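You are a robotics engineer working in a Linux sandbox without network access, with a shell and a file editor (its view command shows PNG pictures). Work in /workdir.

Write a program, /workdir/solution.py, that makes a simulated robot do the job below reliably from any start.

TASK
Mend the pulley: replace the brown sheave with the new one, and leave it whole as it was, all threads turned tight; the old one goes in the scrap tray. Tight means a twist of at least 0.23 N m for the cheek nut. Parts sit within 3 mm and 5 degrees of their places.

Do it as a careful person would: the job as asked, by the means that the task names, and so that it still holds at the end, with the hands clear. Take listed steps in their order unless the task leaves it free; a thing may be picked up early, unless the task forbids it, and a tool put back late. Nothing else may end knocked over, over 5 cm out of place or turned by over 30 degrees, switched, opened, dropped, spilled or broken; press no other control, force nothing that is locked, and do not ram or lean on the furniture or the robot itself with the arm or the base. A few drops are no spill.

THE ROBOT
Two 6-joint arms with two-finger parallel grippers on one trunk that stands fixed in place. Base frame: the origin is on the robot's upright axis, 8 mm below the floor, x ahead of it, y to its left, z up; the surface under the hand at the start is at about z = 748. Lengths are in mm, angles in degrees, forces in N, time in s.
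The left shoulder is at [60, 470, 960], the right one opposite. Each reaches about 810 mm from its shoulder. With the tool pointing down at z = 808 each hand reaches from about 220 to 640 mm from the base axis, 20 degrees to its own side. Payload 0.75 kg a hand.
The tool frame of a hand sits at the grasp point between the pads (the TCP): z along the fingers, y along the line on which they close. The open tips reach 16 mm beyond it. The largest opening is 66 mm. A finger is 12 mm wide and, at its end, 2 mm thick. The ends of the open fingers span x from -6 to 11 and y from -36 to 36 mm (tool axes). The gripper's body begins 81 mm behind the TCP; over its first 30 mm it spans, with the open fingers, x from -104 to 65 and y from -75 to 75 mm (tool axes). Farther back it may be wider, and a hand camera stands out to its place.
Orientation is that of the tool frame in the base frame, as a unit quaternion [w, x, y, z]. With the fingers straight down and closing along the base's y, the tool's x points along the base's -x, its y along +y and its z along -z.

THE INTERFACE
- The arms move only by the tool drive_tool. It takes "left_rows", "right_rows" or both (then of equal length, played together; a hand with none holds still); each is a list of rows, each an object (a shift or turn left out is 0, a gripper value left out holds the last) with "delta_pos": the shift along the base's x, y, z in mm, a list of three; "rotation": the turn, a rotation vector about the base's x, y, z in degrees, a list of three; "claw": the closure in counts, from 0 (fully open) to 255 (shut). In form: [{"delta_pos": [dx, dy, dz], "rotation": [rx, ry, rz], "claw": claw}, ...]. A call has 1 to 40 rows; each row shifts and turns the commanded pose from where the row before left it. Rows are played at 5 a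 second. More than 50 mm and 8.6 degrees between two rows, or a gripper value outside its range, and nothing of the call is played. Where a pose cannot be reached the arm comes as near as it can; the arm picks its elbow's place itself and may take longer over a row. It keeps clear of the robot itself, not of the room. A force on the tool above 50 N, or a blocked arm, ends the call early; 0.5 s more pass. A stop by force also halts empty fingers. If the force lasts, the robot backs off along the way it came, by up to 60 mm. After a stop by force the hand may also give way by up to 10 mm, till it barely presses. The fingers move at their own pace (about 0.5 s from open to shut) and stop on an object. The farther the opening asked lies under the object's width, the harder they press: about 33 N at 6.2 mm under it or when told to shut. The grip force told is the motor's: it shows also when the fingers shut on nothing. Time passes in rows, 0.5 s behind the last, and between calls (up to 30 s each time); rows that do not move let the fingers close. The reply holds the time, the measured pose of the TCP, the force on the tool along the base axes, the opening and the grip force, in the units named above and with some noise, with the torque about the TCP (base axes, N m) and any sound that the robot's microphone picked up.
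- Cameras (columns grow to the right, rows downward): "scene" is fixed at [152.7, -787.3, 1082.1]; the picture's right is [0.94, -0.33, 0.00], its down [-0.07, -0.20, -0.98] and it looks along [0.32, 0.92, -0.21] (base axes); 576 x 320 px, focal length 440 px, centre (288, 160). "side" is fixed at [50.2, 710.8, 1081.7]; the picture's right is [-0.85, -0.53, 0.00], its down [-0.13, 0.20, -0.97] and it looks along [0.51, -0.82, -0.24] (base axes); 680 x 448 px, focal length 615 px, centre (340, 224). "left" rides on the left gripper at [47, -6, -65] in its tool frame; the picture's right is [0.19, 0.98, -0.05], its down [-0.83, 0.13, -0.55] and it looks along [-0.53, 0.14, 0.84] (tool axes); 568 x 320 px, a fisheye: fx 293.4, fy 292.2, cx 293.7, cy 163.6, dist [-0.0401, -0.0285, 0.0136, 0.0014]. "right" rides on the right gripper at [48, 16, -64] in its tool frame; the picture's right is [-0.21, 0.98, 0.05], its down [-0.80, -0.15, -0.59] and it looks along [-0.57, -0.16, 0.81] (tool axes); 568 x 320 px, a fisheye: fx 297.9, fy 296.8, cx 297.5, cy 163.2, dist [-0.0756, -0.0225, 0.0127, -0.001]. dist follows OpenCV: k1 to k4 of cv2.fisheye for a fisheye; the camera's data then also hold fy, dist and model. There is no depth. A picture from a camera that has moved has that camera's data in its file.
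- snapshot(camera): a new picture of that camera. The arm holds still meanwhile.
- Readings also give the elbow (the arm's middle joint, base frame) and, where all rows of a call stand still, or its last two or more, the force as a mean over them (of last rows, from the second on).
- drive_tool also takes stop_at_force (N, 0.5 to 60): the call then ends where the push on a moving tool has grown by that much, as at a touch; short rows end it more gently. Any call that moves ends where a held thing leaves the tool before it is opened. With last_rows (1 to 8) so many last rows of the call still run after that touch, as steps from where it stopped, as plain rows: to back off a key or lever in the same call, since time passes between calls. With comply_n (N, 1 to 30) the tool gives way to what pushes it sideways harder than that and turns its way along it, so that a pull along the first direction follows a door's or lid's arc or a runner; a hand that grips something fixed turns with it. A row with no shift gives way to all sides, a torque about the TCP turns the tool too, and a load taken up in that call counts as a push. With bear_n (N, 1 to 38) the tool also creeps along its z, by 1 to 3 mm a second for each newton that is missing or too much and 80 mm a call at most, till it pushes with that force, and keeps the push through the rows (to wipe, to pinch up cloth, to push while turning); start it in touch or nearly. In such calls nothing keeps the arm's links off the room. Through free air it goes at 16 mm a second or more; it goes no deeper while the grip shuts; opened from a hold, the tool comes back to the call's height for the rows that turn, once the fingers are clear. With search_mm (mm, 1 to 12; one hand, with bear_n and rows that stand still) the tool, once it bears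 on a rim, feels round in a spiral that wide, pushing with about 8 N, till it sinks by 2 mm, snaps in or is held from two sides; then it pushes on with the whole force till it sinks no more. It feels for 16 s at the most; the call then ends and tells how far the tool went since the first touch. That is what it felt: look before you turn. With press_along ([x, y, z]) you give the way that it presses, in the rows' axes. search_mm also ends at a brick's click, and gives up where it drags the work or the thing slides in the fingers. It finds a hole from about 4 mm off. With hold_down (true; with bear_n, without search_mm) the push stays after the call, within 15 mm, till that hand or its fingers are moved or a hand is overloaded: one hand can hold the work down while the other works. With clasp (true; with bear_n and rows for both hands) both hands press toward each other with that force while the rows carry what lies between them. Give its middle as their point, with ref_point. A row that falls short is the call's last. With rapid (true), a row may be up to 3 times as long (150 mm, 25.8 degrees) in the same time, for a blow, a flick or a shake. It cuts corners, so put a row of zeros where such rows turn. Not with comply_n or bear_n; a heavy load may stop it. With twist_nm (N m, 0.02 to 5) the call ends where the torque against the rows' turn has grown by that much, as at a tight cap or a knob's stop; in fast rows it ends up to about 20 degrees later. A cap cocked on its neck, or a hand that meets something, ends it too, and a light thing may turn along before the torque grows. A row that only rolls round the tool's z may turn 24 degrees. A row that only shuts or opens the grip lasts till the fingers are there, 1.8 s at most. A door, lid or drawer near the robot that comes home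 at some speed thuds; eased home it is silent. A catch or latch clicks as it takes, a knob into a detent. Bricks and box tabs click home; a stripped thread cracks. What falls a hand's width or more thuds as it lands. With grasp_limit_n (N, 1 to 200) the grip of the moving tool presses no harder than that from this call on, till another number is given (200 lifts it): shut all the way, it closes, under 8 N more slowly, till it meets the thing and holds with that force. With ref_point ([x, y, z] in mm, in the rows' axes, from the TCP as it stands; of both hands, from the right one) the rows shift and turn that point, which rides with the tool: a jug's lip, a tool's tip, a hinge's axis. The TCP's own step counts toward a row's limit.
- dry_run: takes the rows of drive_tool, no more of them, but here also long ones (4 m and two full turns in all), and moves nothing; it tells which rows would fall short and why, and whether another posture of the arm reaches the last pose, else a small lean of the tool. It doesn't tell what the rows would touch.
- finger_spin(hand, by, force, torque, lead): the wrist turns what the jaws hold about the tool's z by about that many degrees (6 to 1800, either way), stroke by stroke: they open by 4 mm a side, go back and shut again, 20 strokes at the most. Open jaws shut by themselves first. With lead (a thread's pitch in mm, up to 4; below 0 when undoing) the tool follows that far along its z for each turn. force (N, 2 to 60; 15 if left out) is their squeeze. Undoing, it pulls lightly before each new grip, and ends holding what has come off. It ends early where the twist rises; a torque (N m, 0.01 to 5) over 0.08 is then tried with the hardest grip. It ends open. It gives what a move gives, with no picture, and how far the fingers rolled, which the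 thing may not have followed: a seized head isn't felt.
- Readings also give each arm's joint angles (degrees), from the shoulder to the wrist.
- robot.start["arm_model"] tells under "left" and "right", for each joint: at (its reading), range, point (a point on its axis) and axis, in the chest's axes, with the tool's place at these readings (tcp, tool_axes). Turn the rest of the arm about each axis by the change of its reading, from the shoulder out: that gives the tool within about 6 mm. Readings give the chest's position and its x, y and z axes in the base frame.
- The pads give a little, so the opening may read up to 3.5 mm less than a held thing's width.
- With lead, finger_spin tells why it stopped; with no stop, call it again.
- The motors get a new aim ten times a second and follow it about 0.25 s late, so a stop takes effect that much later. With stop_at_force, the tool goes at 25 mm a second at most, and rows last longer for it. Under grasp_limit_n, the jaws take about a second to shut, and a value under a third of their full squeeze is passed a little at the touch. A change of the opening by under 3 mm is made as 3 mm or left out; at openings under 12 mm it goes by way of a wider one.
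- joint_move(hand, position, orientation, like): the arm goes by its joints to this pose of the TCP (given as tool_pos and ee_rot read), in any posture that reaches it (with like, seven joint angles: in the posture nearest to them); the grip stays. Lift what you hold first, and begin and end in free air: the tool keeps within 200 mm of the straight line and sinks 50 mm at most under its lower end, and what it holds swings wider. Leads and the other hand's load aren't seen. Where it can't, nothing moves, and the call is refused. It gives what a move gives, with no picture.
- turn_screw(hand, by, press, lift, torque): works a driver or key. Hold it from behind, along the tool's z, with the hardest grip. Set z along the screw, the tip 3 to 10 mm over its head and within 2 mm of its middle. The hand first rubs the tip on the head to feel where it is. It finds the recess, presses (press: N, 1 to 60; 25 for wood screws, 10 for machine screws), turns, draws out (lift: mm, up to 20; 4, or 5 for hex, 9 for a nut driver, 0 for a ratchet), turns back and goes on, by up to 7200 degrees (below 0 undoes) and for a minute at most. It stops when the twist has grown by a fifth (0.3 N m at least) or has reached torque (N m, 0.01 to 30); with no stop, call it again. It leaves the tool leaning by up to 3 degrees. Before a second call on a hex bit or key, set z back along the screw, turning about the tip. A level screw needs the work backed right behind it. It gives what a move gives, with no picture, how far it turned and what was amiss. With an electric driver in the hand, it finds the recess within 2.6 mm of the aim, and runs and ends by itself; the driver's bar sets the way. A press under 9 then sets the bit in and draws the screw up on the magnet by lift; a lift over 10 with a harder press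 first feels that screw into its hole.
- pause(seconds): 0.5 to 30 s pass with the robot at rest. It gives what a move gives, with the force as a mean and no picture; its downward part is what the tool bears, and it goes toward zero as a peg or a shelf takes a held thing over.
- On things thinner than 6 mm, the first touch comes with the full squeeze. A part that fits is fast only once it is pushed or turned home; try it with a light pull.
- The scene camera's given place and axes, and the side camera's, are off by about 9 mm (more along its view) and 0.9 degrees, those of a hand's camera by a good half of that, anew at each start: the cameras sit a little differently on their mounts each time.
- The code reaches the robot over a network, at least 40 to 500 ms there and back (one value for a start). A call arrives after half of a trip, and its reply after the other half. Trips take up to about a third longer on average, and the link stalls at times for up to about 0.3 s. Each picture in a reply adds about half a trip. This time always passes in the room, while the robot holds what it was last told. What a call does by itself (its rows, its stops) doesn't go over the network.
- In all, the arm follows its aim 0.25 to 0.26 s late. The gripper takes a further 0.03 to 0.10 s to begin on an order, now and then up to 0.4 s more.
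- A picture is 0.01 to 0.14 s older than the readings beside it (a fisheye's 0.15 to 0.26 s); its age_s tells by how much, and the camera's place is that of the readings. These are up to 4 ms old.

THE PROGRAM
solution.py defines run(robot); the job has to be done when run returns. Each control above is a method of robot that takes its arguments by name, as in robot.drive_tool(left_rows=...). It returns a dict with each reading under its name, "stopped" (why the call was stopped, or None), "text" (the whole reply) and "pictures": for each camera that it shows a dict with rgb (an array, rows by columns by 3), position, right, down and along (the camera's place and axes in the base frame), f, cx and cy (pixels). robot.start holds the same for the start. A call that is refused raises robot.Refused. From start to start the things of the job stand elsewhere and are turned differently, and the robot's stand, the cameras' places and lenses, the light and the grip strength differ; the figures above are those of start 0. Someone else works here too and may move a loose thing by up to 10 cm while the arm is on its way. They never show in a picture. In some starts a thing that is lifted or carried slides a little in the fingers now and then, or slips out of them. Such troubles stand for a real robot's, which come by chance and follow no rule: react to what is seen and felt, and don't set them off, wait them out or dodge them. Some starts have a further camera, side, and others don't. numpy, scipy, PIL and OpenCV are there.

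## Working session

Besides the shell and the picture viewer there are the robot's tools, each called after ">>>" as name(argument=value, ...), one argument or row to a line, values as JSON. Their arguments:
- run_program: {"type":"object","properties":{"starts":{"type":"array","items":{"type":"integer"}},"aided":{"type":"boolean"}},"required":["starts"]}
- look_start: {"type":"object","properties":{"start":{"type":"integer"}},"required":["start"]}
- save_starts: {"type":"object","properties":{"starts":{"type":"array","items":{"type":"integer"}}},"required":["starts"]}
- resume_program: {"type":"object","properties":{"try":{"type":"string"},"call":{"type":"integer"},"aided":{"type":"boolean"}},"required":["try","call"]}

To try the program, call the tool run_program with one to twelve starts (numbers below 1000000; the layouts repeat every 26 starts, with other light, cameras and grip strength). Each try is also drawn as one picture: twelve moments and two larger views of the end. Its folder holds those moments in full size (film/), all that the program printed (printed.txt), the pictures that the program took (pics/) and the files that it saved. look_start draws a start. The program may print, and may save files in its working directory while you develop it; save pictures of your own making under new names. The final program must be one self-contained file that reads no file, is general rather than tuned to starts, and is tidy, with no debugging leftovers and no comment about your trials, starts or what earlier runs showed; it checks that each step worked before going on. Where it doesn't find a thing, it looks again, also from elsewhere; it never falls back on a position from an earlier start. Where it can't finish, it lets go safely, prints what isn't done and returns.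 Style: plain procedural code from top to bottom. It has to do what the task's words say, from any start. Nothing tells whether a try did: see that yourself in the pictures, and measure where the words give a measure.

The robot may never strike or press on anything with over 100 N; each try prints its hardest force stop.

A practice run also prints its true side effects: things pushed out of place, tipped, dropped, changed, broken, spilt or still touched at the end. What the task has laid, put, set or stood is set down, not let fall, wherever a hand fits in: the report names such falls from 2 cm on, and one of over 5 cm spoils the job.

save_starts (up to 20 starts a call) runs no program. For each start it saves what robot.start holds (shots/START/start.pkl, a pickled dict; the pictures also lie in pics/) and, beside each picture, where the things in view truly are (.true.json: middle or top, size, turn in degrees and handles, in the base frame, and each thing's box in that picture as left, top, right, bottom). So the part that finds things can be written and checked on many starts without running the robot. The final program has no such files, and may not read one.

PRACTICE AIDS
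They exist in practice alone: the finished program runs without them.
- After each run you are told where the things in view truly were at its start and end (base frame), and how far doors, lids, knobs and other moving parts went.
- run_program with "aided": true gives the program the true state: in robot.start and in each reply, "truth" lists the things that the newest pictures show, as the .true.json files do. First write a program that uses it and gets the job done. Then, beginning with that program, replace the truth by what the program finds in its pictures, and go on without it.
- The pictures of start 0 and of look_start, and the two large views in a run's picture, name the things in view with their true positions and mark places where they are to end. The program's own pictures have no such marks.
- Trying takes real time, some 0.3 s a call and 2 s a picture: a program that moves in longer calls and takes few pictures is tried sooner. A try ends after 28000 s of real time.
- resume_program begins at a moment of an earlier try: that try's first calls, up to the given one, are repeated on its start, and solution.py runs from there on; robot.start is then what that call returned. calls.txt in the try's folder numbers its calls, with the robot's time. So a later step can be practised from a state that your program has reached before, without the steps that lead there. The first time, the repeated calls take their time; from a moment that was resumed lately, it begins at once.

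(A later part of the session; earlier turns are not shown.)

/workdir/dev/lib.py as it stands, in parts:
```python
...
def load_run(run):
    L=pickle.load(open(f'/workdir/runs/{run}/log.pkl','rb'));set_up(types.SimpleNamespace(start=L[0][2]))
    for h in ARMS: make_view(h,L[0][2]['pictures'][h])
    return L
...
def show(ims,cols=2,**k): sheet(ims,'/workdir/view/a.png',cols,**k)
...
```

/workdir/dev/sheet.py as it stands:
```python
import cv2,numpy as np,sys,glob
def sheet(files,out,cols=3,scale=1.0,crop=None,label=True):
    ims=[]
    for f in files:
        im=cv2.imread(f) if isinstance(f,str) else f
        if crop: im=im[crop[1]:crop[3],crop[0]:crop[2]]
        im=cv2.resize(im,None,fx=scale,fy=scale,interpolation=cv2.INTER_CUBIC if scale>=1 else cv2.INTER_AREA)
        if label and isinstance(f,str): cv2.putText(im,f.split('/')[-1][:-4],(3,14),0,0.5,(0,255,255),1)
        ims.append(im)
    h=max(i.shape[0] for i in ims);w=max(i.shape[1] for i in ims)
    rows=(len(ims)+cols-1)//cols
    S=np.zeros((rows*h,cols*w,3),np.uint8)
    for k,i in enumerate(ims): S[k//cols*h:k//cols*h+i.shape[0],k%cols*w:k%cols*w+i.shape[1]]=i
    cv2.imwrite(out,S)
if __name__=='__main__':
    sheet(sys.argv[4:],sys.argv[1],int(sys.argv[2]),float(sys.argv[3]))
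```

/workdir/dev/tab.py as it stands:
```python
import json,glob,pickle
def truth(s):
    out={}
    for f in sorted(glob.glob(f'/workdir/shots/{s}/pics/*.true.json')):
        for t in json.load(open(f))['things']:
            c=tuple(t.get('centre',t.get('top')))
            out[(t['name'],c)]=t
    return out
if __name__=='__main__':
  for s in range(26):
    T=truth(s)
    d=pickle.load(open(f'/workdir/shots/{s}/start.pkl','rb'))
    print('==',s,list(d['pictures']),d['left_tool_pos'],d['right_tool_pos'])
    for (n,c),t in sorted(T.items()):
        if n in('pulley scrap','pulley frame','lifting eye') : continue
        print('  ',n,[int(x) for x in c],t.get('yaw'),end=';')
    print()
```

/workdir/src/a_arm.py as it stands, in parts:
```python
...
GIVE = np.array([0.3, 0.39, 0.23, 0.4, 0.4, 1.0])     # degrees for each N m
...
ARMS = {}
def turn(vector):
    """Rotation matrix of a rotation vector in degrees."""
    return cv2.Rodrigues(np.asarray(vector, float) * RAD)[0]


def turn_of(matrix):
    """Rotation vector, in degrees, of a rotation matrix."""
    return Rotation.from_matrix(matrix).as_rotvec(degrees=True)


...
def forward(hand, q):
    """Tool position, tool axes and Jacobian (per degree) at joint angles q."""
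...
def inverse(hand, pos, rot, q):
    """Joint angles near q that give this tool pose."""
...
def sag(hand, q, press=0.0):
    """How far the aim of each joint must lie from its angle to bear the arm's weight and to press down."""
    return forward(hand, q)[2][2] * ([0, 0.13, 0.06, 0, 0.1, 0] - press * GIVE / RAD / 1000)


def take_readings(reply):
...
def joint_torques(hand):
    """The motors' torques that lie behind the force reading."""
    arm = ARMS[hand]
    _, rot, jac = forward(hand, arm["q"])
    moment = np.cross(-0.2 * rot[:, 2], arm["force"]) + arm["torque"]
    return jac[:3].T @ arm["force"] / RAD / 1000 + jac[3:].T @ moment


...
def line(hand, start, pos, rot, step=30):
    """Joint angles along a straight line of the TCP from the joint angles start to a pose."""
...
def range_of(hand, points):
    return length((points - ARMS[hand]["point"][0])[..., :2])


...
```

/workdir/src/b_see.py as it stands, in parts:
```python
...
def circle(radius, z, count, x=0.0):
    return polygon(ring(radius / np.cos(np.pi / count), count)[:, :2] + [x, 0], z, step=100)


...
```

```bash
cd /workdir; cp -r src dev/src_bak2; grep -vE "view |spot|truth cheek nut|truth pulley frame" runs/013_start13/out.txt | sed -E 's/truth lifting eye \(\(\([^)]*\)/eye/; s/nut (by the|over the) //' | cut -c1-125 | head -150
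```

```text
[6] guess 0.79 [451.77 27.76 822.89]
[43] calibrated 16 0.86 [469.74 32.27 821.23] -90.88 [ 1.1 -0.1 -0.9 -3.5 0.3 -2.5 -6.2 1.1 8.7 -0.5 -0.4 -0.5] [ -0.3 -0.3 -
[56] eye 0.39 0.43 0.3
[56] ===== undo 114.8
[56] eye -91.0 1))
[58] pulley right 0.9 0.92 [ 0.97 0.34 -0.19] -0.47
[62] nut eye (0.77 3.01 46.47) (0.9 2.42 46.38)
[71] broke 0.1 16.2 120
[108] pulley right 0.84 0.91 [-0.42 0.52 -0.18] 0.71
[112] nut eye (0.87 9.54 44.17) (0.87 8.67 44.27)
[114] pulley right 0.84 0.92 [1.07 0.8 0.2 ] -0.26
[125] take eye right [-0. -0.3 -0.4] 16.5 lean 9.0 roll 4.9
[128] hold eye 0.92 0.66 [-0.4 -0. 0.07] [-0.04 -1.57 0.12] 16.5
[135] sink [1.8 1. 7.5] 3.0
[135] put eye bench 7.5 286.3
[136] ===== undo 287.7
[136] eye -93.0 1))
[139] pulley left 0.91 0.94 [-1.19 -2.71 -0.18] 0.25
[143] nut sheaves (0.87 0.48 59.37) (0.92 0.37 59.05)
[150] broke -0.12 16.2 120
[195] pulley left 0.91 0.92 [-1.73 1.75 -0.48] 0.55
[199] nut sheaves (0.9 10.29 17.4) (0.92 9.3 16.21)
[201] pulley left 0.91 0.91 [ 1.49 0.59 -0.31] -0.17
[211] take sheaves left [ 0.6 0.3 -0. ] 16.5 lean 12.0 roll 6.2
[214] hold sheaves 0.91 0.62 [ 0.2 -0.11 0.74] [-0. -0.61 -0.06] 16.5
[222] sink [ 1.9 -1.8 -0.5] 3.0
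[222] put sheaves bench -0.47 456.9
[223] ===== off upper cheek 458.0
[223] eye -90.0 1))
[226] pulley right 0.92 0.92 [-0.35 0.05 -0.19] -0.44
[235] take upper cheek right [-0.6 -0. -0.8] 15.4 lean 21.0 roll -49.1
[238] hold upper cheek 0.62 0.37 [ 0.78 -0.51 0.47] [0.22 1.41 0.7 ] 15.4
[247] sink [ 1.2 2. -1.2] 3.0
[247] put upper cheek bench -1.19 489.8
[248] ===== off upper sheave 491.2
[248] eye -90.0 1))
[251] pulley left 0.84 0.51 [-0.17 -1.74 -0.21] 0.26
[262] take upper sheave left [-0.3 0.9 -0.9] 54.3 lean 12.0 roll 4.3
[265] hold upper sheave 0.75 0.82 [1.06 0.71 0.08] [-0.27 -0.1 -0. ] 54.3
[270] sink [ 2.1 -1.3 7.7] 3.0
[270] put upper sheave bench 7.67 521.9
[271] ===== off divider 523.3
[271] eye -90.0 1))
[273] pulley left 0.8 0.57 [-0.38 -0.35 -0.16] 0.53
[285] take divider left [-0.4 1.5 -0.9] 54.6 lean 9.0 roll 4.7
[288] hold divider 0.93 0.86 [ 0.23 0.52 -0.56] [-0.2 -0.89 -0. ] 54.6
[294] sink [1.2 0.4 5.8] 3.0
[294] put divider bench 5.8 552.3
[295] ===== scrap 553.7
[295] eye -89.0 1))
[297] pulley left 0.78 0.64 [ 0.24 0.94 -0.18] 0.39
[306] take lower sheave left [ 0.3 -0.2 0.1] 54.3 lean 9.0 roll 5.1
[309] hold lower sheave 0.76 0.79 [-0.58 0.18 0.58] [ 0.05 -0.66 0. ] 54.3
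[317] sink [ 2. -1.8 -0.3] 3.0
[317] put lower sheave bench -0.28 582.5
[321] tray (0.72 [ 480. -283. 778.] 135.24)
[323] part lower sheave right 20 (0.84 0.63 [-1.2 2.9 -1.9] [-0.07 0.02])
[325] part lower sheave right 8 (0.77 0.89 [-0. -0.5 2. ] [0.05 0. ])
[332] take lower sheave right [ 0.8 -0.4 0.9] 55.2 lean 5.06 roll -1.2
[335] hold lower sheave 0.65 0.83 [ 1.07 -0.33 -1.02] [-0.3 -3.24 -0.01] 55.2
[350] sink [ 1.3 0.1 -2.8] 3.0
[350] put lower sheave tray -2.83 625.9
[351] ===== on new sheave 627.2
[351] eye -89.0 1))
[354] pulley left 0.74 0.84 [ 0.35 -0.51 -0.38] 0.3
[356] part new sheave left 20 (0.93 0.75 [-0.8 -6.3 -1.4] [-0.02 0.02])
[358] part new sheave left 8 (0.86 1.0 [ 0.5 0.1 -0.9] [-0.01 0.02])
[366] take new sheave left [-0.5 0.7 -0.4] 54.3 lean 9.0 roll 6.2
[369] hold new sheave 0.83 0.82 [ 0.99 0.03 -1.97] [ 0.39 -1.81 0.01] 54.3
[395] sink [-0.2 0.8 1.3] 3.0
[395] put new sheave pulley 1.31 676.3
[396] ===== on divider 677.6
[396] eye -89.0 1))
[398] pulley left 0.86 0.58 [-0.25 0.55 -0.08] -0.57
[400] part divider left 20 (0.94 0.59 [-2.5 -2.3 -1.7] [-0.02 0.01])
[402] part divider left 8 (0.95 1.0 [ 1. -0.1 1.4] [-0.01 0.01])
[409] take divider left [-0.6 0.5 0.2] 54.6 lean 10.46 roll -1.5
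[412] hold divider 0.8 0.85 [2.55 0.53 0.67] [-0.47 0.67 0. ] 54.6
[436] sink [ 1. 0.5 -0.5] 3.0
[436] put divider pulley -0.48 720.4
[437] ===== on upper sheave 721.8
[437] eye -89.0 1))
[439] pulley left 0.83 0.55 [-0.27 0.67 -0.15] 0.1
[441] part upper sheave left 20 (0.86 0.63 [-1.3 0.6 0.8] [-0.02 0.02])
[443] part upper sheave left 8 (0.8 1.0 [ 2. -0.6 -1.2] [ 0.04 -0. ])
[449] take upper sheave left [0.7 0.4 0.5] 54.6 lean 9.0 roll 11.2
[452] hold upper sheave 0.8 0.82 [ 1.07 0.25 -0.55] [-0.14 -0.52 -0. ] 54.6
[470] sink [0. 0.1 0.6] 3.0
[470] put upper sheave pulley 0.6 759.3
[471] ===== on upper cheek 760.5
[471] eye -89.0 1))
[474] pulley right 0.78 0.66 [ 0.69 1.48 -0.05] -0.22
[476] part upper cheek right 20 (0.92 0.28 [ 0.6 0.6 -1. ] [-0. -0.])
[478] part upper cheek right 8 (0.63 0.59 [ 0.8 0.8 -1.1] [ 0.07 -0.04])
[484] take upper cheek right [ 0.4 -0.3 0.1] 15.7 lean 21.41 roll -58.5
[487] hold upper cheek 0.66 0.37 [-0.64 0.62 0.23] [ 1.87 -0.08 -0.32] 15.4
[502] sink [-0.2 -1.1 -0.6] 3.0
[502] put upper cheek pulley -0.63 800.2
[503] ===== on nut 801.5
[503] eye -90.0 1))
[506] pulley left 0.94 0.91 [-1.03 -2.05 -0.13] -0.35
[508] part sheaves left 20 (0.92 0.7 [-0.7 -0.4 1.1] [-0. -0.])
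[510] part sheaves left 8 (0.94 1.0 [-0.1 0.4 0.2] [-0. 0.])
[519] take sheaves left [ 0.8 -0.4 0.8] 16.5 lean 12.0 roll 5.4
[522] hold sheaves 0.88 0.62 [-0.09 -0.21 -0.11] [-0.01 -0.25 -0.03] 16.5
[532] sink [0.6 0.3 1. ] 3.0
[532] put sheaves pulley 1.01 838.2
[535] pulley left 0.89 0.88 [ 1.35 -0.85 0.11] -0.0
[539] nut sheaves (0.79 9.59 9.6) (0.92 9.86 9.98)
[581] stroke 2.13 None 0.01 16.8 [-1.5 2.2 -3.3]
[583] stroke 1.63 None 0.15 16.8 [-1.9 1.2 -2.7]
[585] stroke 1.13 None 0.2 16.8 [-2.7 0.4 -1.9]
[587] !! drive_tool {'stopped': 'stopped in row 12 (left hand): the torque grew by the amount asked; the commanded pose is no
[587] stroke 0.63 stopped in row 12 (left hand): the torque grew by the amount asked; the commanded pose is now the measured 
[590] pulley left 0.93 1.0 [-1.68 2.01 -0.32] 1.07
[594] nut sheaves (0.87 0.88 8.57) (0.92 0.42 8.49)
[608] tight None 0.02 17.9 -59.53
[612] !! drive_tool {'stopped': 'stopped in row 12 (left hand): the torque grew by the amount asked; the commanded pose is no
[612] tight stopped in row 12 (left hand): the torque grew by the amount asked; the commanded pose is now the measured one -0
[613] ===== on nut 1012.1
[613] eye -96.0 1))
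[616] pulley right 0.93 0.92 [ 1.93 1.04 -0.17] -3.13
[618] part eye right 20 (0.87 0.4 [-0.1 -0.8 1.5] [-0. -0.])
[620] part eye right 8 (0.94 1.0 [-0.6 0.3 -0.4] [-0. -0.])
[631] take eye right [-0.3 0. -1.5] 16.2 lean 9.0 roll 1.3
[634] hold eye 0.92 0.66 [ 0.69 0.11 -0.99] [-0.03 -1.11 -0.03] 16.2
[644] sink [ 0.6 -0.7 0.9] 3.0
[644] put eye pulley 0.9 1050.5
[647] pulley right 0.84 0.92 [ 0.13 0.04 -0.3 ] 0.56
[651] nut eye (0.92 9.52 45.52) (0.77 8.08 47.91)
[683] stroke 2.28 None -0.01 16.8 [ 0.8 -1.8 -0.4]
[685] stroke 1.78 None -0.04 16.8 [ 0.7 -1.5 -0.3]
[687] stroke 1.28 None -0.03 16.8 [ 0.6 -1.9 -0. ]
[689] stroke 0.78 None -0.05 16.8 [ 1. -1.7 -0.8]
[691] !! drive_tool {'stopped': 'stopped in row 10 (right hand): the torque grew by the amount asked; the commanded pose is n
[691] stroke 0.28 stopped in row 10 (right hand): the torque grew by the amount asked; the commanded pose is now the measured
[694] pulley right 0.89 0.91 [-1.85 -1.14 -0.2 ] 0.8
[698] nut eye (0.85 0.44 49.3) (0.79 -0.91 49.71)
[710] !! drive_tool {'stopped': 'stopped in row 16 (right hand): the torque grew by the amount asked; the commanded pose is n
[710] tight stopped in row 16 (right hand): the torque grew by the amount asked; the commanded pose is now the measured one 0
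[711] ===== end 1194.8
[711] eye -108.0 1))
[713] pulley right 0.89 0.89 [-0.23 0. -0.19] -0.17
[717] nut eye (0.92 0.82 26.25) (0.67 -0.79 26.08)
[720] pulley left 0.93 0.91 [-0.07 -0.49 -0.5 ] 0.83
[724] nut sheaves (0.92 0.5 50.94) (0.92 0.47 50.98)
[725] real time 1565.01
```

```bash
cd /workdir && cat > dev/v.sh <<'E'
#!/bin/bash
# v.sh RUN PATTERN [width]
grep -E "$2" /workdir/runs/$1/out.txt | sed -E 's/truth lifting eye \(\(\([^)]*\)/eye/; s/nut (by the|over the) //; s/stopped in (row [0-9]+) \((left|right) hand\): the torque grew by the amount asked; the commanded pose is now the measured one/TW \1/; s/truth //; s/\.0([ )])/\1/g' | cut -c1-${3:-130}
E
chmod +x dev/v.sh; dev/v.sh 013_start13 "  tight|stroke.*stopped"; echo; dev/v.sh 013_start20 "=====|eye \(\(" | awk '{printf "%s ", $0} NR%4==0{print ""}' | cut -c1-150; dev/v.sh 013_start20 "  tight|stroke|truth cheek nut|\] nut|wiggle|sink" | tail -42 | head -32; echo; dev/v.sh 013_start14 "divider|lower" | head -8
```

```text
[587] stroke 0.63 TW row 12 -0.18 17.6 [-0. 0.7 -2.3]
[691] stroke 0.28 TW row 10 0.12 16.8 [0.3 1.6 0.4]

[57] ===== undo 140.1 [57] eye -85 1)) [115] ===== undo 287.3 [115] eye -83 1)) 
[177] ===== off upper cheek 428.6 [177] eye -83 1)) [199] ===== off upper sheave 465.0 [199] eye -83 1)) 
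[219] ===== off divider 500.4 [219] eye -83 1)) [243] ===== scrap 538.4 [243] eye -83 1)) 
[270] ===== on new sheave 582.4 [270] eye -84 1)) [338] ===== on divider 687.8 [338] eye -84 1)) 
[389] ===== on upper sheave 766.1 [389] eye -83 1)) [425] ===== on upper cheek 819.8 [425] eye -83 1)) 
[458] ===== on nut 871.1 [458] eye -83 1)) 
[551] nut sheaves (0.92 1.72 21.19) (0.92 2.49 21.74)
[551] cheek nut (((426 -70 822) -7 0) ((364 -257 739) -56 0))
[565] stroke 1.58 None -0.05 14.7 [ 0.4 4. 13.1]
[567] stroke 0.58 None -0.03 14.7 [ 3.7 1.9 15.7]
[569] stroke -0.42 None -0.05 14.7 [ 2.9 1.2 13.5]
[571] stroke -1.42 None 0.01 14.7 [ 3.1 1.4 15.4]
[573] stroke -2.42 None -0.07 14.7 [ 4.1 2. 16.3]
[581] nut sheaves (0.92 1.77 31.79) (0.92 2.46 33.49)
[581] cheek nut (((426 -70 822) 3 0) ((364 -257 739) -56 0))
[595] stroke 1.58 None 0 14.7 [-0.7 3.6 13.9]
[597] stroke 0.58 None -0.05 14.7 [ 3.3 3.1 18.9]
[599] stroke -0.42 None -0.06 14.7 [ 3.1 2.4 16.5]
[601] stroke -1.42 None -0.06 14.7 [ 2.5 1.1 12.3]
[603] stroke -2.42 None -0.02 14.7 [ 3.6 1.9 15.1]
[611] nut sheaves (0.92 1.75 33.89) (0.92 2.64 34.55)
[611] cheek nut (((426 -70 822) 5 0) ((364 -257 739) -56 0))
[625] stroke 1.55 None 0 14.7 [-0. 2.9 14. ]
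[627] stroke 0.55 None -0.03 14.7 [ 2. 1.7 16.9]
[629] stroke -0.45 None -0.03 14.7 [ 1.8 2.3 16.1]
[631] stroke -1.45 None 0.01 14.7 [ 2. 1.6 11.5]
[633] stroke -2.45 None -0.02 14.7 [ 2.2 0.5 12.7]
[641] nut sheaves (0.92 1.92 34.29) (0.92 2.38 35.8)
[641] cheek nut (((426 -70 822) 6 0) ((364 -257 739) -56 0))
[655] stroke 1.72 None 0.01 14.7 [-0.5 2.7 12.1]
[657] stroke 0.72 None 0 14.7 [ 1.3 1.5 15.8]
[659] stroke -0.28 None -0.07 14.7 [ 2. 0.6 14.7]
[661] stroke -1.28 None -0.01 14.7 [ 1.9 0.3 14. ]
[663] stroke -2.28 None 0.01 14.7 [ 3.6 0.3 16.9]
[671] nut sheaves (0.92 1.8 40.78) (0.92 2.58 41.17)
[671] cheek nut (((426 -70 822) 12 0) ((364 -257 739) -56 0))
[685] stroke 1.57 None -0.01 14.7 [-1.9 1.6 10.9]
[687] stroke 0.57 None -0.06 14.7 [ 0.7 2.3 17.8]

[58] spot lower sheave [317.94 0.83 742.47] 14.47
[58] spot divider [435.94 378.83 742.47] 17.31
[276] ===== off divider 534.1
[293] take divider left [-0.8 1. -1.5] 54.9 lean 0 roll -5.4
[296] hold divider 0.82 0.86 [-0.43 0.37 -0.2 ] [-0.65 -3.16 -0.02] 54.6
[305] put divider bench 18.9 574.6
[308] hold divider 0.51 0.81 [1.49 0.05 3.56] [ 0.21 7.03 -0.01] 54.3
[317] put divider bench 20.08 591.3
```

```bash
cd /workdir && dev/v.sh 013_start13 "\] tight"; dev/v.sh 013_start20 "\] tight|stroke|\] nut|wiggle|sink|!!|put " | sed -n '/put lower/,$p' | head -48 | cut -c1-110; cd dev; python3 - <<'E'
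from lib import *
L=load_run('013_start20')
for i in range(498,548):
    n,kw,r=L[i]
    if n=='drive_tool' and 'right_rows' in kw:
        rows=kw['right_rows'];d=sum(np.array(x.get('delta_pos',[0,0,0])) for x in rows)
        print(i,len(rows),list(kw)[1:],d.round(1),r['right_tool_pos'],r['right_wrist_force'],r['right_opening'],(r['stopped'] or '')[:17])
E
```

```text
[608] tight None 0.02 17.9 -59.53
[612] tight TW row 12 -0.08 16.2 -20.08
[710] tight TW row 16 0.14 16.2 -24.96
[269] put lower sheave tray 0.24 580.6
[292] sink [ 0.5 -1.2 0.8] 3.0
[292] put new sheave bench 0.76 619.5
[337] sink [0.5 0.7 0.9] 3.0
[337] put new sheave pulley 0.93 686.0
[388] sink [-0. 0.6 0.2] 3.0
[388] put divider pulley 0.22 764.5
[424] sink [0.1 1.1 0.5] 3.0
[424] put upper sheave pulley 0.51 818.1
[457] sink [ 0.4 0.5 -1. ] 3.0
[457] put upper cheek pulley -0.97 869.4
[482] sink [-1. -0.1 1.3] 3.0
[482] put sheaves pulley 1.31 911.7
[489] nut sheaves (0.85 9.35 42.92) (0.92 9.77 43.86)
[512] stroke 1.53 None -0.22 16.8 [-0.2 -2.5 -3. ]
[514] !! drive_tool {'stopped': 'TW row 6'}
[514] stroke 0.53 TW row 6 0.05 16.4 [-4.8 5.4 -2.1]
[521] nut sheaves (0.92 1.68 20.55) (0.92 2.5 20.61)
[535] stroke 1.53 None -0.04 14.7 [ 1. 2.3 13.2]
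[537] stroke 0.53 None 0.01 14.7 [ 2.2 2.1 13.3]
[539] stroke -0.47 None -0.06 14.7 [ 1.6 2.3 12.3]
[541] stroke -1.47 None -0 14.7 [ 1.6 1.7 11.8]
[543] stroke -2.47 None -0.03 14.7 [ 2. 2.7 13.6]
[551] nut sheaves (0.92 1.72 21.19) (0.92 2.49 21.74)
[565] stroke 1.58 None -0.05 14.7 [ 0.4 4. 13.1]
[567] stroke 0.58 None -0.03 14.7 [ 3.7 1.9 15.7]
[569] stroke -0.42 None -0.05 14.7 [ 2.9 1.2 13.5]
[571] stroke -1.42 None 0.01 14.7 [ 3.1 1.4 15.4]
[573] stroke -2.42 None -0.07 14.7 [ 4.1 2. 16.3]
[581] nut sheaves (0.92 1.77 31.79) (0.92 2.46 33.49)
[595] stroke 1.58 None 0 14.7 [-0.7 3.6 13.9]
[597] stroke 0.58 None -0.05 14.7 [ 3.3 3.1 18.9]
[599] stroke -0.42 None -0.06 14.7 [ 3.1 2.4 16.5]
[601] stroke -1.42 None -0.06 14.7 [ 2.5 1.1 12.3]
[603] stroke -2.42 None -0.02 14.7 [ 3.6 1.9 15.1]
[611] nut sheaves (0.92 1.75 33.89) (0.92 2.64 34.55)
[625] stroke 1.55 None 0 14.7 [-0. 2.9 14. ]
[627] stroke 0.55 None -0.03 14.7 [ 2. 1.7 16.9]
[629] stroke -0.45 None -0.03 14.7 [ 1.8 2.3 16.1]
[631] stroke -1.45 None 0.01 14.7 [ 2. 1.6 11.5]
[633] stroke -2.45 None -0.02 14.7 [ 2.2 0.5 12.7]
[641] nut sheaves (0.92 1.92 34.29) (0.92 2.38 35.8)
[655] stroke 1.72 None 0.01 14.7 [-0.5 2.7 12.1]
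[657] stroke 0.72 None 0 14.7 [ 1.3 1.5 15.8]
[659] stroke -0.28 None -0.07 14.7 [ 2. 0.6 14.7]
[661] stroke -1.28 None -0.01 14.7 [ 1.9 0.3 14. ]
[663] stroke -2.28 None 0.01 14.7 [ 3.6 0.3 16.9]
[671] nut sheaves (0.92 1.8 40.78) (0.92 2.58 41.17)
498 11 ['rapid'] [ 4.7 -6.3 -4.8] [425.7, -69.7, 841.4] [15.9, 19.1, -0.3] 16.4 
499 11 ['rapid'] [-5.3  5.8  2.4] [422.3, -68.8, 838.7] [9.7, 10.8, -5.3] 26.6 
500 11 ['rapid'] [ 4.8 -5.3 -4.4] [425.0, -69.2, 838.0] [17.7, 21.4, 0.3] 16.4 
501 11 ['rapid'] [-5.   5.4  2.4] [421.5, -68.9, 837.1] [15.6, 18.2, -3.0] 25.5 
502 11 ['rapid'] [ 4.9 -5.3 -3.8] [425.2, -70.0, 835.9] [14.4, 15.3, 0.2] 16.4 
503 11 ['rapid'] [-4.8  5.3  2.4] [420.3, -68.6, 834.7] [15.6, 17.6, -3.0] 26.6 
504 11 ['rapid'] [ 4.7 -5.3 -4.9] [425.6, -70.8, 834.1] [17.2, 19.4, 0.4] 16.8 
505 11 ['rapid'] [-4.4  4.9  2.4] [421.5, -68.0, 833.8] [14.8, 17.0, -2.7] 26.6 
506 11 ['rapid'] [ 4.4 -4.9 -4. ] [425.7, -70.4, 834.0] [14.2, 16.5, 0.4] 16.8 
507 11 ['rapid'] [-4.2  4.8  2.4] [419.8, -67.6, 833.8] [13.8, 16.6, -1.0] 26.6 
508 11 ['rapid'] [ 4.4 -5.1 -4.9] [426.9, -72.6, 834.0] [14.5, 15.9, 1.8] 16.4 
509 11 ['rapid'] [-3.8  4.5  2.4] [421.0, -67.3, 833.8] [13.7, 16.2, 0.7] 26.6 
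510 11 ['rapid'] [ 4.2 -5.1 -5.3] [426.3, -71.9, 833.8] [12.4, 14.3, 3.6] 16.8 
511 11 ['rapid'] [-3.9  4.6  2.4] [420.1, -66.0, 833.9] [9.2, 13.9, 2.7] 26.9 
512 11 ['rapid'] [ 4.6 -5.4 -4.7] [427.8, -72.2, 833.9] [10.7, 13.1, 4.7] 16.8 
513 11 ['rapid'] [-3.8  4.5  2.4] [421.0, -66.7, 833.9] [10.3, 14.3, 2.9] 26.6 
514 31 ['twist_nm'] [ 4.5 -4.7 -3.4] [423.0, -64.3, 833.9] [7.1, 7.5, 5.0] 16.4 stopped in row 6 
515 1 [] [0 0 0] [423.0, -64.0, 834.0] [4.7, 4.5, 0.8] 25.5 
516 23 [] [-18.2 -34.7 101.4] [404.1, -96.8, 924.2] [9.1, 10.9, -3.0] 65.5 
518 3 [] [ 15.1  34.4 -57.1] [420.2, -66.8, 884.0] [-13.8, -16.4, -0.7] 65.5 
520 15 [] [ 12.3 -10.6  17.4] [429.9, -75.1, 883.1] [16.7, 18.9, -0.4] 65.5 
522 22 [] [ -2.5   7.4 -35.3] [429.2, -65.5, 869.7] [2.7, 3.5, 5.4] 25.5 
523 5 [] [2.5 1.8 7.3] [430.3, -66.9, 860.4] [13.7, 15.6, 0.7] 25.5 
524 4 [] [-0.5  0.6  1.6] [430.2, -67.9, 858.9] [17.0, 15.8, -0.3] 25.5 
525 3 [] [-0.2  0.3  1.6] [429.8, -66.8, 858.8] [17.9, 17.9, -1.0] 25.5 
526 3 [] [ 0.1 -0.   1.6] [430.3, -66.7, 858.6] [19.2, 20.1, -1.4] 25.5 
527 3 [] [-0.1 -0.5  1.6] [430.6, -67.6, 860.0] [19.2, 19.5, -1.6] 25.5 
528 3 [] [ 1.7 -1.3  2.4] [430.5, -67.7, 862.0] [17.2, 19.8, -1.4] 25.5 
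529 7 [] [ -1.4   1.8 -11.8] [430.7, -67.1, 856.1] [14.4, 16.3, -0.1] 25.5 
530 5 [] [-0.1 -0.1  0.2] [430.8, -66.6, 857.3] [15.2, 14.1, 0.0] 25.5 
531 6 [] [ 1.5 -1.6  0.1] [430.5, -66.5, 856.1] [8.9, 10.6, -0.1] 25.5 
532 5 [] [-1.3  1.2  0.3] [431.4, -67.1, 857.1] [13.7, 13.8, 0.2] 25.5 
533 6 [] [-0.3  0.3  0.3] [430.4, -66.6, 856.4] [15.2, 15.3, -0.1] 25.5 
534 5 [] [ 2.  -1.8  0.3] [430.0, -67.8, 854.2] [15.9, 18.2, -1.6] 25.5 
535 3 ['rapid'] [-2.7 -0.7 -2.3] [427.8, -68.4, 850.0] [14.7, 16.9, -2.4] 14.7 
536 11 ['rapid'] [-4.2  4.9  2.4] [424.2, -63.7, 852.4] [13.5, 15.4, -4.5] 25.5 
537 31 ['twist_nm'] [ 5.7 -5.4 -2.3] [429.0, -68.6, 849.1] [16.7, 19.0, -2.7] 14.7 
538 11 ['rapid'] [-5.3  5.   0. ] [424.3, -63.7, 850.1] [14.3, 17.4, -2.9] 25.5 
539 31 ['twist_nm'] [ 5.4 -5.1 -1.8] [428.4, -68.4, 847.5] [17.4, 18.2, -2.3] 14.7 
540 11 ['rapid'] [-5.   4.7  0. ] [425.0, -63.8, 848.7] [13.8, 17.3, -3.8] 25.5 
541 31 ['twist_nm'] [ 5.  -4.8 -1.3] [428.4, -69.0, 847.0] [16.2, 17.4, -2.1] 14.7 
542 11 ['rapid'] [-4.8  4.5  0. ] [425.1, -64.5, 847.2] [9.8, 11.9, -4.9] 25.5 
543 31 ['twist_nm'] [ 4.8 -4.6 -1.3] [428.8, -68.0, 848.8] [15.0, 16.7, -2.4] 14.7 
544 11 ['rapid'] [-4.8  4.5  0. ] [424.3, -64.1, 846.3] [8.6, 11.5, -4.5] 25.5 
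545 1 [] [0 0 0] [424.1, -63.9, 846.3] [7.0, 10.4, -3.6] 25.5 
546 26 [] [-23.6 -39.7  77.4] [403.5, -101.6, 924.9] [7.1, 7.7, -4.0] 65.5 
```

```bash
cd /workdir/dev; cat > e1.py <<'E'
from lib import *
def trace(run,h):
    L=load_run(run);a=ARMS[h];pos,rot,_=forward(h,a['aim']);out=[]
    for i,(n,kw,r) in enumerate(L):
        if n!='drive_tool' or h+'_rows' not in kw: continue
        take_readings(r)
        for x in kw[h+'_rows']: pos=pos+x.get('delta_pos',[0,0,0]);rot=turn(x.get('rotation',[0,0,0]))@rot
        if r['stopped']: pos,rot,_=forward(h,a['q'])
        aim=inverse(h,pos,rot,a['q'])
        out.append((i,bool(r['stopped']),a['q'].copy(),aim,joint_torques(h),sag(h,a['q']),kw))
    return out
if __name__=='__main__':
  for run,h in(('013_start20','right'),('013_start13','left'),('013_start13','right')):
    o=trace(run,h);R=np.array([aim-q-sg+GIVE*t for i,st,q,aim,t,sg,kw in o]);cut=[0]+[k for k,x in enumerate(o) if x[1]]+[len(o)]
    cut.insert(1,cut[1]//2)
    for a,b in zip(cut,cut[1:]): print(run,h,o[a][0],b-a,np.median(R[a:b],0),R[a:b].std(0), 'first',R[a])
E
python3 e1.py
```

```text
013_start20 right 1 198 [-0.07 -0.39 -0.81  0.15  1.11 -0.08] [0.19 0.61 0.53 0.2  0.49 0.46] first [-0.08  0.06 -0.21  0.05 -0.13 -0.52]
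013_start20 right 264 198 [-0.26 -0.27 -1.37  0.11  1.21 -0.12] [0.18 0.57 0.67 0.3  0.5  0.46] first [ 0.03 -0.83 -0.77  0.28  1.39  0.42]
013_start20 right 514 192 [ 0.08 -0.91  4.4   0.07 -4.89  0.66] [0.27 1.05 1.96 0.7  2.1  0.49] first [-0.06  0.38 -0.31 -0.02 -0.09  0.05]
013_start13 left 2 170 [-0.03  0.57 -1.26  0.18  0.63 -0.12] [0.15 0.42 0.64 0.21 0.43 0.33] first [-0.18  0.06 -0.1   0.16 -0.13 -0.25]
013_start13 left 368 171 [ 0.01  1.1  -2.22  0.19  1.1  -0.01] [0.13 0.44 0.71 0.2  0.53 0.28] first [-0.03  1.32 -2.46  0.11  1.03  0.01]
013_start13 left 587 22 [-0.57  0.47  2.21  1.74 -2.07 -1.25] [0.28 0.5  1.   0.76 0.91 0.42] first [ 0.05  0.98 -0.3  -0.04  0.3  -0.18]
013_start13 left 612 7 [-0.05 -0.37  2.45  0.06 -1.26 -0.59] [0.18 0.98 1.28 0.61 0.89 0.3 ] first [-0.08  1.6   0.51  0.06 -0.11 -0.08]
013_start13 right 1 118 [-0.17  0.42 -0.98  0.17  0.51 -0.12] [0.13 0.31 0.49 0.22 0.36 0.39] first [-0.54  0.18 -0.39  0.33  0.16 -0.53]
013_start13 right 330 119 [-0.22 -0.55 -0.48  0.15  0.39  0.06] [0.17 0.7  0.69 0.31 0.39 0.48] first [-0.33 -0.12 -0.9   0.19  0.33 -0.03]
013_start13 right 691 16 [ 0.05  1.19  0.47  0.11 -0.03  0.62] [0.23 0.44 0.84 0.68 0.67 0.4 ] first [ 0.06  1.46  0.42 -0.04  0.07  0.12]
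013_start13 right 710 6 [-0.05  0.85  1.21 -0.07 -0.64  0.27] [0.25 0.37 0.91 0.88 0.82 0.57] first [-0.07  1.1   0.65  0.02 -0.05  0.14]
```

```bash
cd /workdir/dev; cat > e2.py <<'E'
from e1 import *
for run,h in(('013_start20','right'),('013_start13','left'),('013_start13','right'),('013_start14','left')):
    o=trace(run,h);R=[];R0=[]
    for i,st,q,aim,t,sg,kw in o:
        p,r,_=forward(h,aim);p2,r2,_=forward(h,q+sg-GIVE*t);R.append(np.r_[p-p2,turn_of(r@r2.T)])
    R=np.array(R);cut=sorted({0,len(o),*range(0,len(o),90),*[k for k,x in enumerate(o) if x[1]]})
    print(run,h)
    for a,b in zip(cut,cut[1:]): print('  ',o[a][0],b-a,'STOP' if o[a][1] else '',np.median(R[a:b],0).round(1),R[a:b].std(0).round(1))
L=load_run('013_start20');print(L[514][2]['text'][:700])
E
python3 e2.py
```

```text
013_start20 right
   1 90  [ 0.9  1.2  5.2  0.1 -0.1 -0.1] [1.4 1.3 4.1 0.3 0.4 0.5]
   143 90  [ 2.2  1.5  9.5  0.3  0.  -0.1] [2.1 2.2 3.5 0.5 0.4 0.2]
   244 90  [ 3.5  1.2  8.8  0.2 -0.2 -0.2] [1.3 1.2 2.8 0.3 0.3 0.2]
   373 90  [ 3.8  1.3  9.   0.4 -0.2 -0.1] [1.8 1.6 4.6 0.4 0.5 0.2]
   475 36  [ 5.1  1.3  9.9  0.2 -0.5 -0.2] [1.7 1.1 4.  0.5 0.5 0.6]
   514 54 STOP [ -1.7  -2.8 -13.5   1.   -1.   -0.7] [1.1 1.  2.1 1.1 0.8 0.4]
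   574 90  [ -2.9  -1.3 -14.4   1.4  -0.5  -0.7] [0.9 1.3 1.3 1.2 0.7 0.4]
   676 48  [ -3.    1.  -13.2   1.2  -0.3  -0.8] [0.8 1.  1.6 1.2 0.6 0.4]
013_start13 left
   2 90  [ 1.5 -1.6  1.3 -0.2  0.1 -0.1] [1.4 1.1 1.8 0.2 0.2 0.4]
   221 90  [ 2.6 -3.   0.8 -0.2 -0.   0. ] [1.5 1.4 2.7 0.3 0.3 0.2]
   379 90  [ 2.3 -3.5 -0.3 -0.2  0.1  0. ] [1.8 1.5 4.5 0.4 0.4 0.2]
   512 71  [ 2.9 -3.3  1.4 -0.1  0.  -0.1] [1.  1.4 3.2 0.3 0.3 0.4]
   587 19 STOP [ -2.1   3.1 -16.6  -0.5   1.6  -0.5] [0.8 1.  2.6 0.7 0.4 0.2]
   609 3  [ -3.3   2.8 -15.6  -0.4   1.3  -0.4] [0.2 0.5 0.9 0.7 0.  0.3]
   612 7 STOP [ -5.2   4.5 -11.5   1.    1.   -0.8] [1.2 0.6 3.3 0.3 0.7 0.3]
013_start13 right
   1 90  [ 2.5  0.6  0.9  0.1  0.1 -0.1] [1.1 1.  1.8 0.2 0.2 0.3]
   228 90  [ 2.4  0.6  0.9  0.1  0.  -0.2] [1.7 1.7 4.5 0.4 0.4 0.2]
   630 57  [ 1.3 -0.7  7.7  0.3 -0.3 -0.4] [1.3 1.3 3.4 0.4 0.4 0.4]
   691 16 STOP [ -3.6  -2.7 -14.8  -1.1   1.3  -0.6] [0.6 0.8 1.6 0.5 0.4 0.2]
   710 6 STOP [ -3.   -3.6 -15.   -1.2   1.1  -0.5] [0.5 0.8 1.1 0.4 0.8 0.2]
013_start14 left
   2 90  [ 2.4 -0.7  0.2  0.1 -0.1 -0.1] [1.4 1.5 3.5 0.3 0.3 0.5]
   141 90  [ 3.  -2.6  1.4  0.  -0.  -0.1] [1.8 1.3 3.1 0.3 0.4 0.4]
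   242 90  [ 4.8 -3.2  5.3 -0.2 -0.2 -0. ] [3.6 1.3 4.3 0.3 0.7 0.2]
   339 90  [ 4.  -2.8  4.   0.1  0.2  0. ] [2.  1.1 2.4 0.3 0.4 0.2]
   436 90  [ 5.4 -2.3  5.3  0.1  0.   0. ] [1.2 1.4 2.8 0.3 0.3 0.2]
   530 1  [ 5.3 -1.1  3.5 -0.   0.4 -0.2] [0. 0. 0. 0. 0. 0.]
clock: 998.7
left_tool_pos: [329.0, 222.6, 1010.7]
left_ee_rot: [-0.01, 0.386, 0.922, 0.019]
left_wrist_force: [0.2, 0.2, -0.2]
left_torque: [-0.07, 0.1, 0.01]
left_opening: 66.1
left_grasp_force: 0.0
left_joint angles: [43.5, 3.1, 0.0, 95.7, -1.6, 83.1, -1.7]
left_elbow: [115.0, 417.9, 1256.0]
right_tool_pos: [423.0, -64.3, 833.9]
right_ee_rot: [-0.014, 0.935, -0.354, 0.006]
right_wrist_force: [7.1, 7.5, 5.0]
right_torque: [0.14, -0.23, -0.05]
right_opening: 16.4
right_grasp_force: 9.7
right_joint angles: [48.2, 45.1, 0.0, 63.7, -0.1, 69.6, -90.4]
right_elbow: [229.2, -280.0, 1130.1]
right joints allow a turn about the tool's z of: [260.0, -80.0]
chest position: [0.0, -0.0, 960.0]
chest axe
```

```bash
cd /workdir/dev; cat > e3.py <<'E'
from e1 import *
ims=[]
for run,h in(('013_start20','right'),('013_start13','left'),('013_start13','right')):
    o=trace(run,h);im=np.full((260,1500,3),255,np.uint8);sc=1480/len(o)
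    for y in(-20,-10,0,10,20): cv2.line(im,(0,130-6*y),(1500,130-6*y),(200,200,200))
    for k,(i,st,q,aim,t,sg,kw) in enumerate(o):
        p,r,_=forward(h,aim);p2,r2,_=forward(h,q+sg-GIVE*t);x=int(10+k*sc)
        cv2.circle(im,(x,int(130-6*(p-p2)[2])),2,(255,0,0),-1)
        cv2.circle(im,(x,int(130-6*(p-forward(h,q+sg)[0])[2])),1,(0,0,255),-1)
        cv2.circle(im,(x,int(250-(range_of(h,p)-300)/5)),1,(0,150,0),-1)
        if st: cv2.line(im,(x,0),(x,260),(0,0,0))
        if k%25==0: cv2.putText(im,str(i),(x,10),0,.4,(0,0,0))
    ims.append(im)
show(ims,1)
E
python3 e3.py
```

```text
(no output)
```

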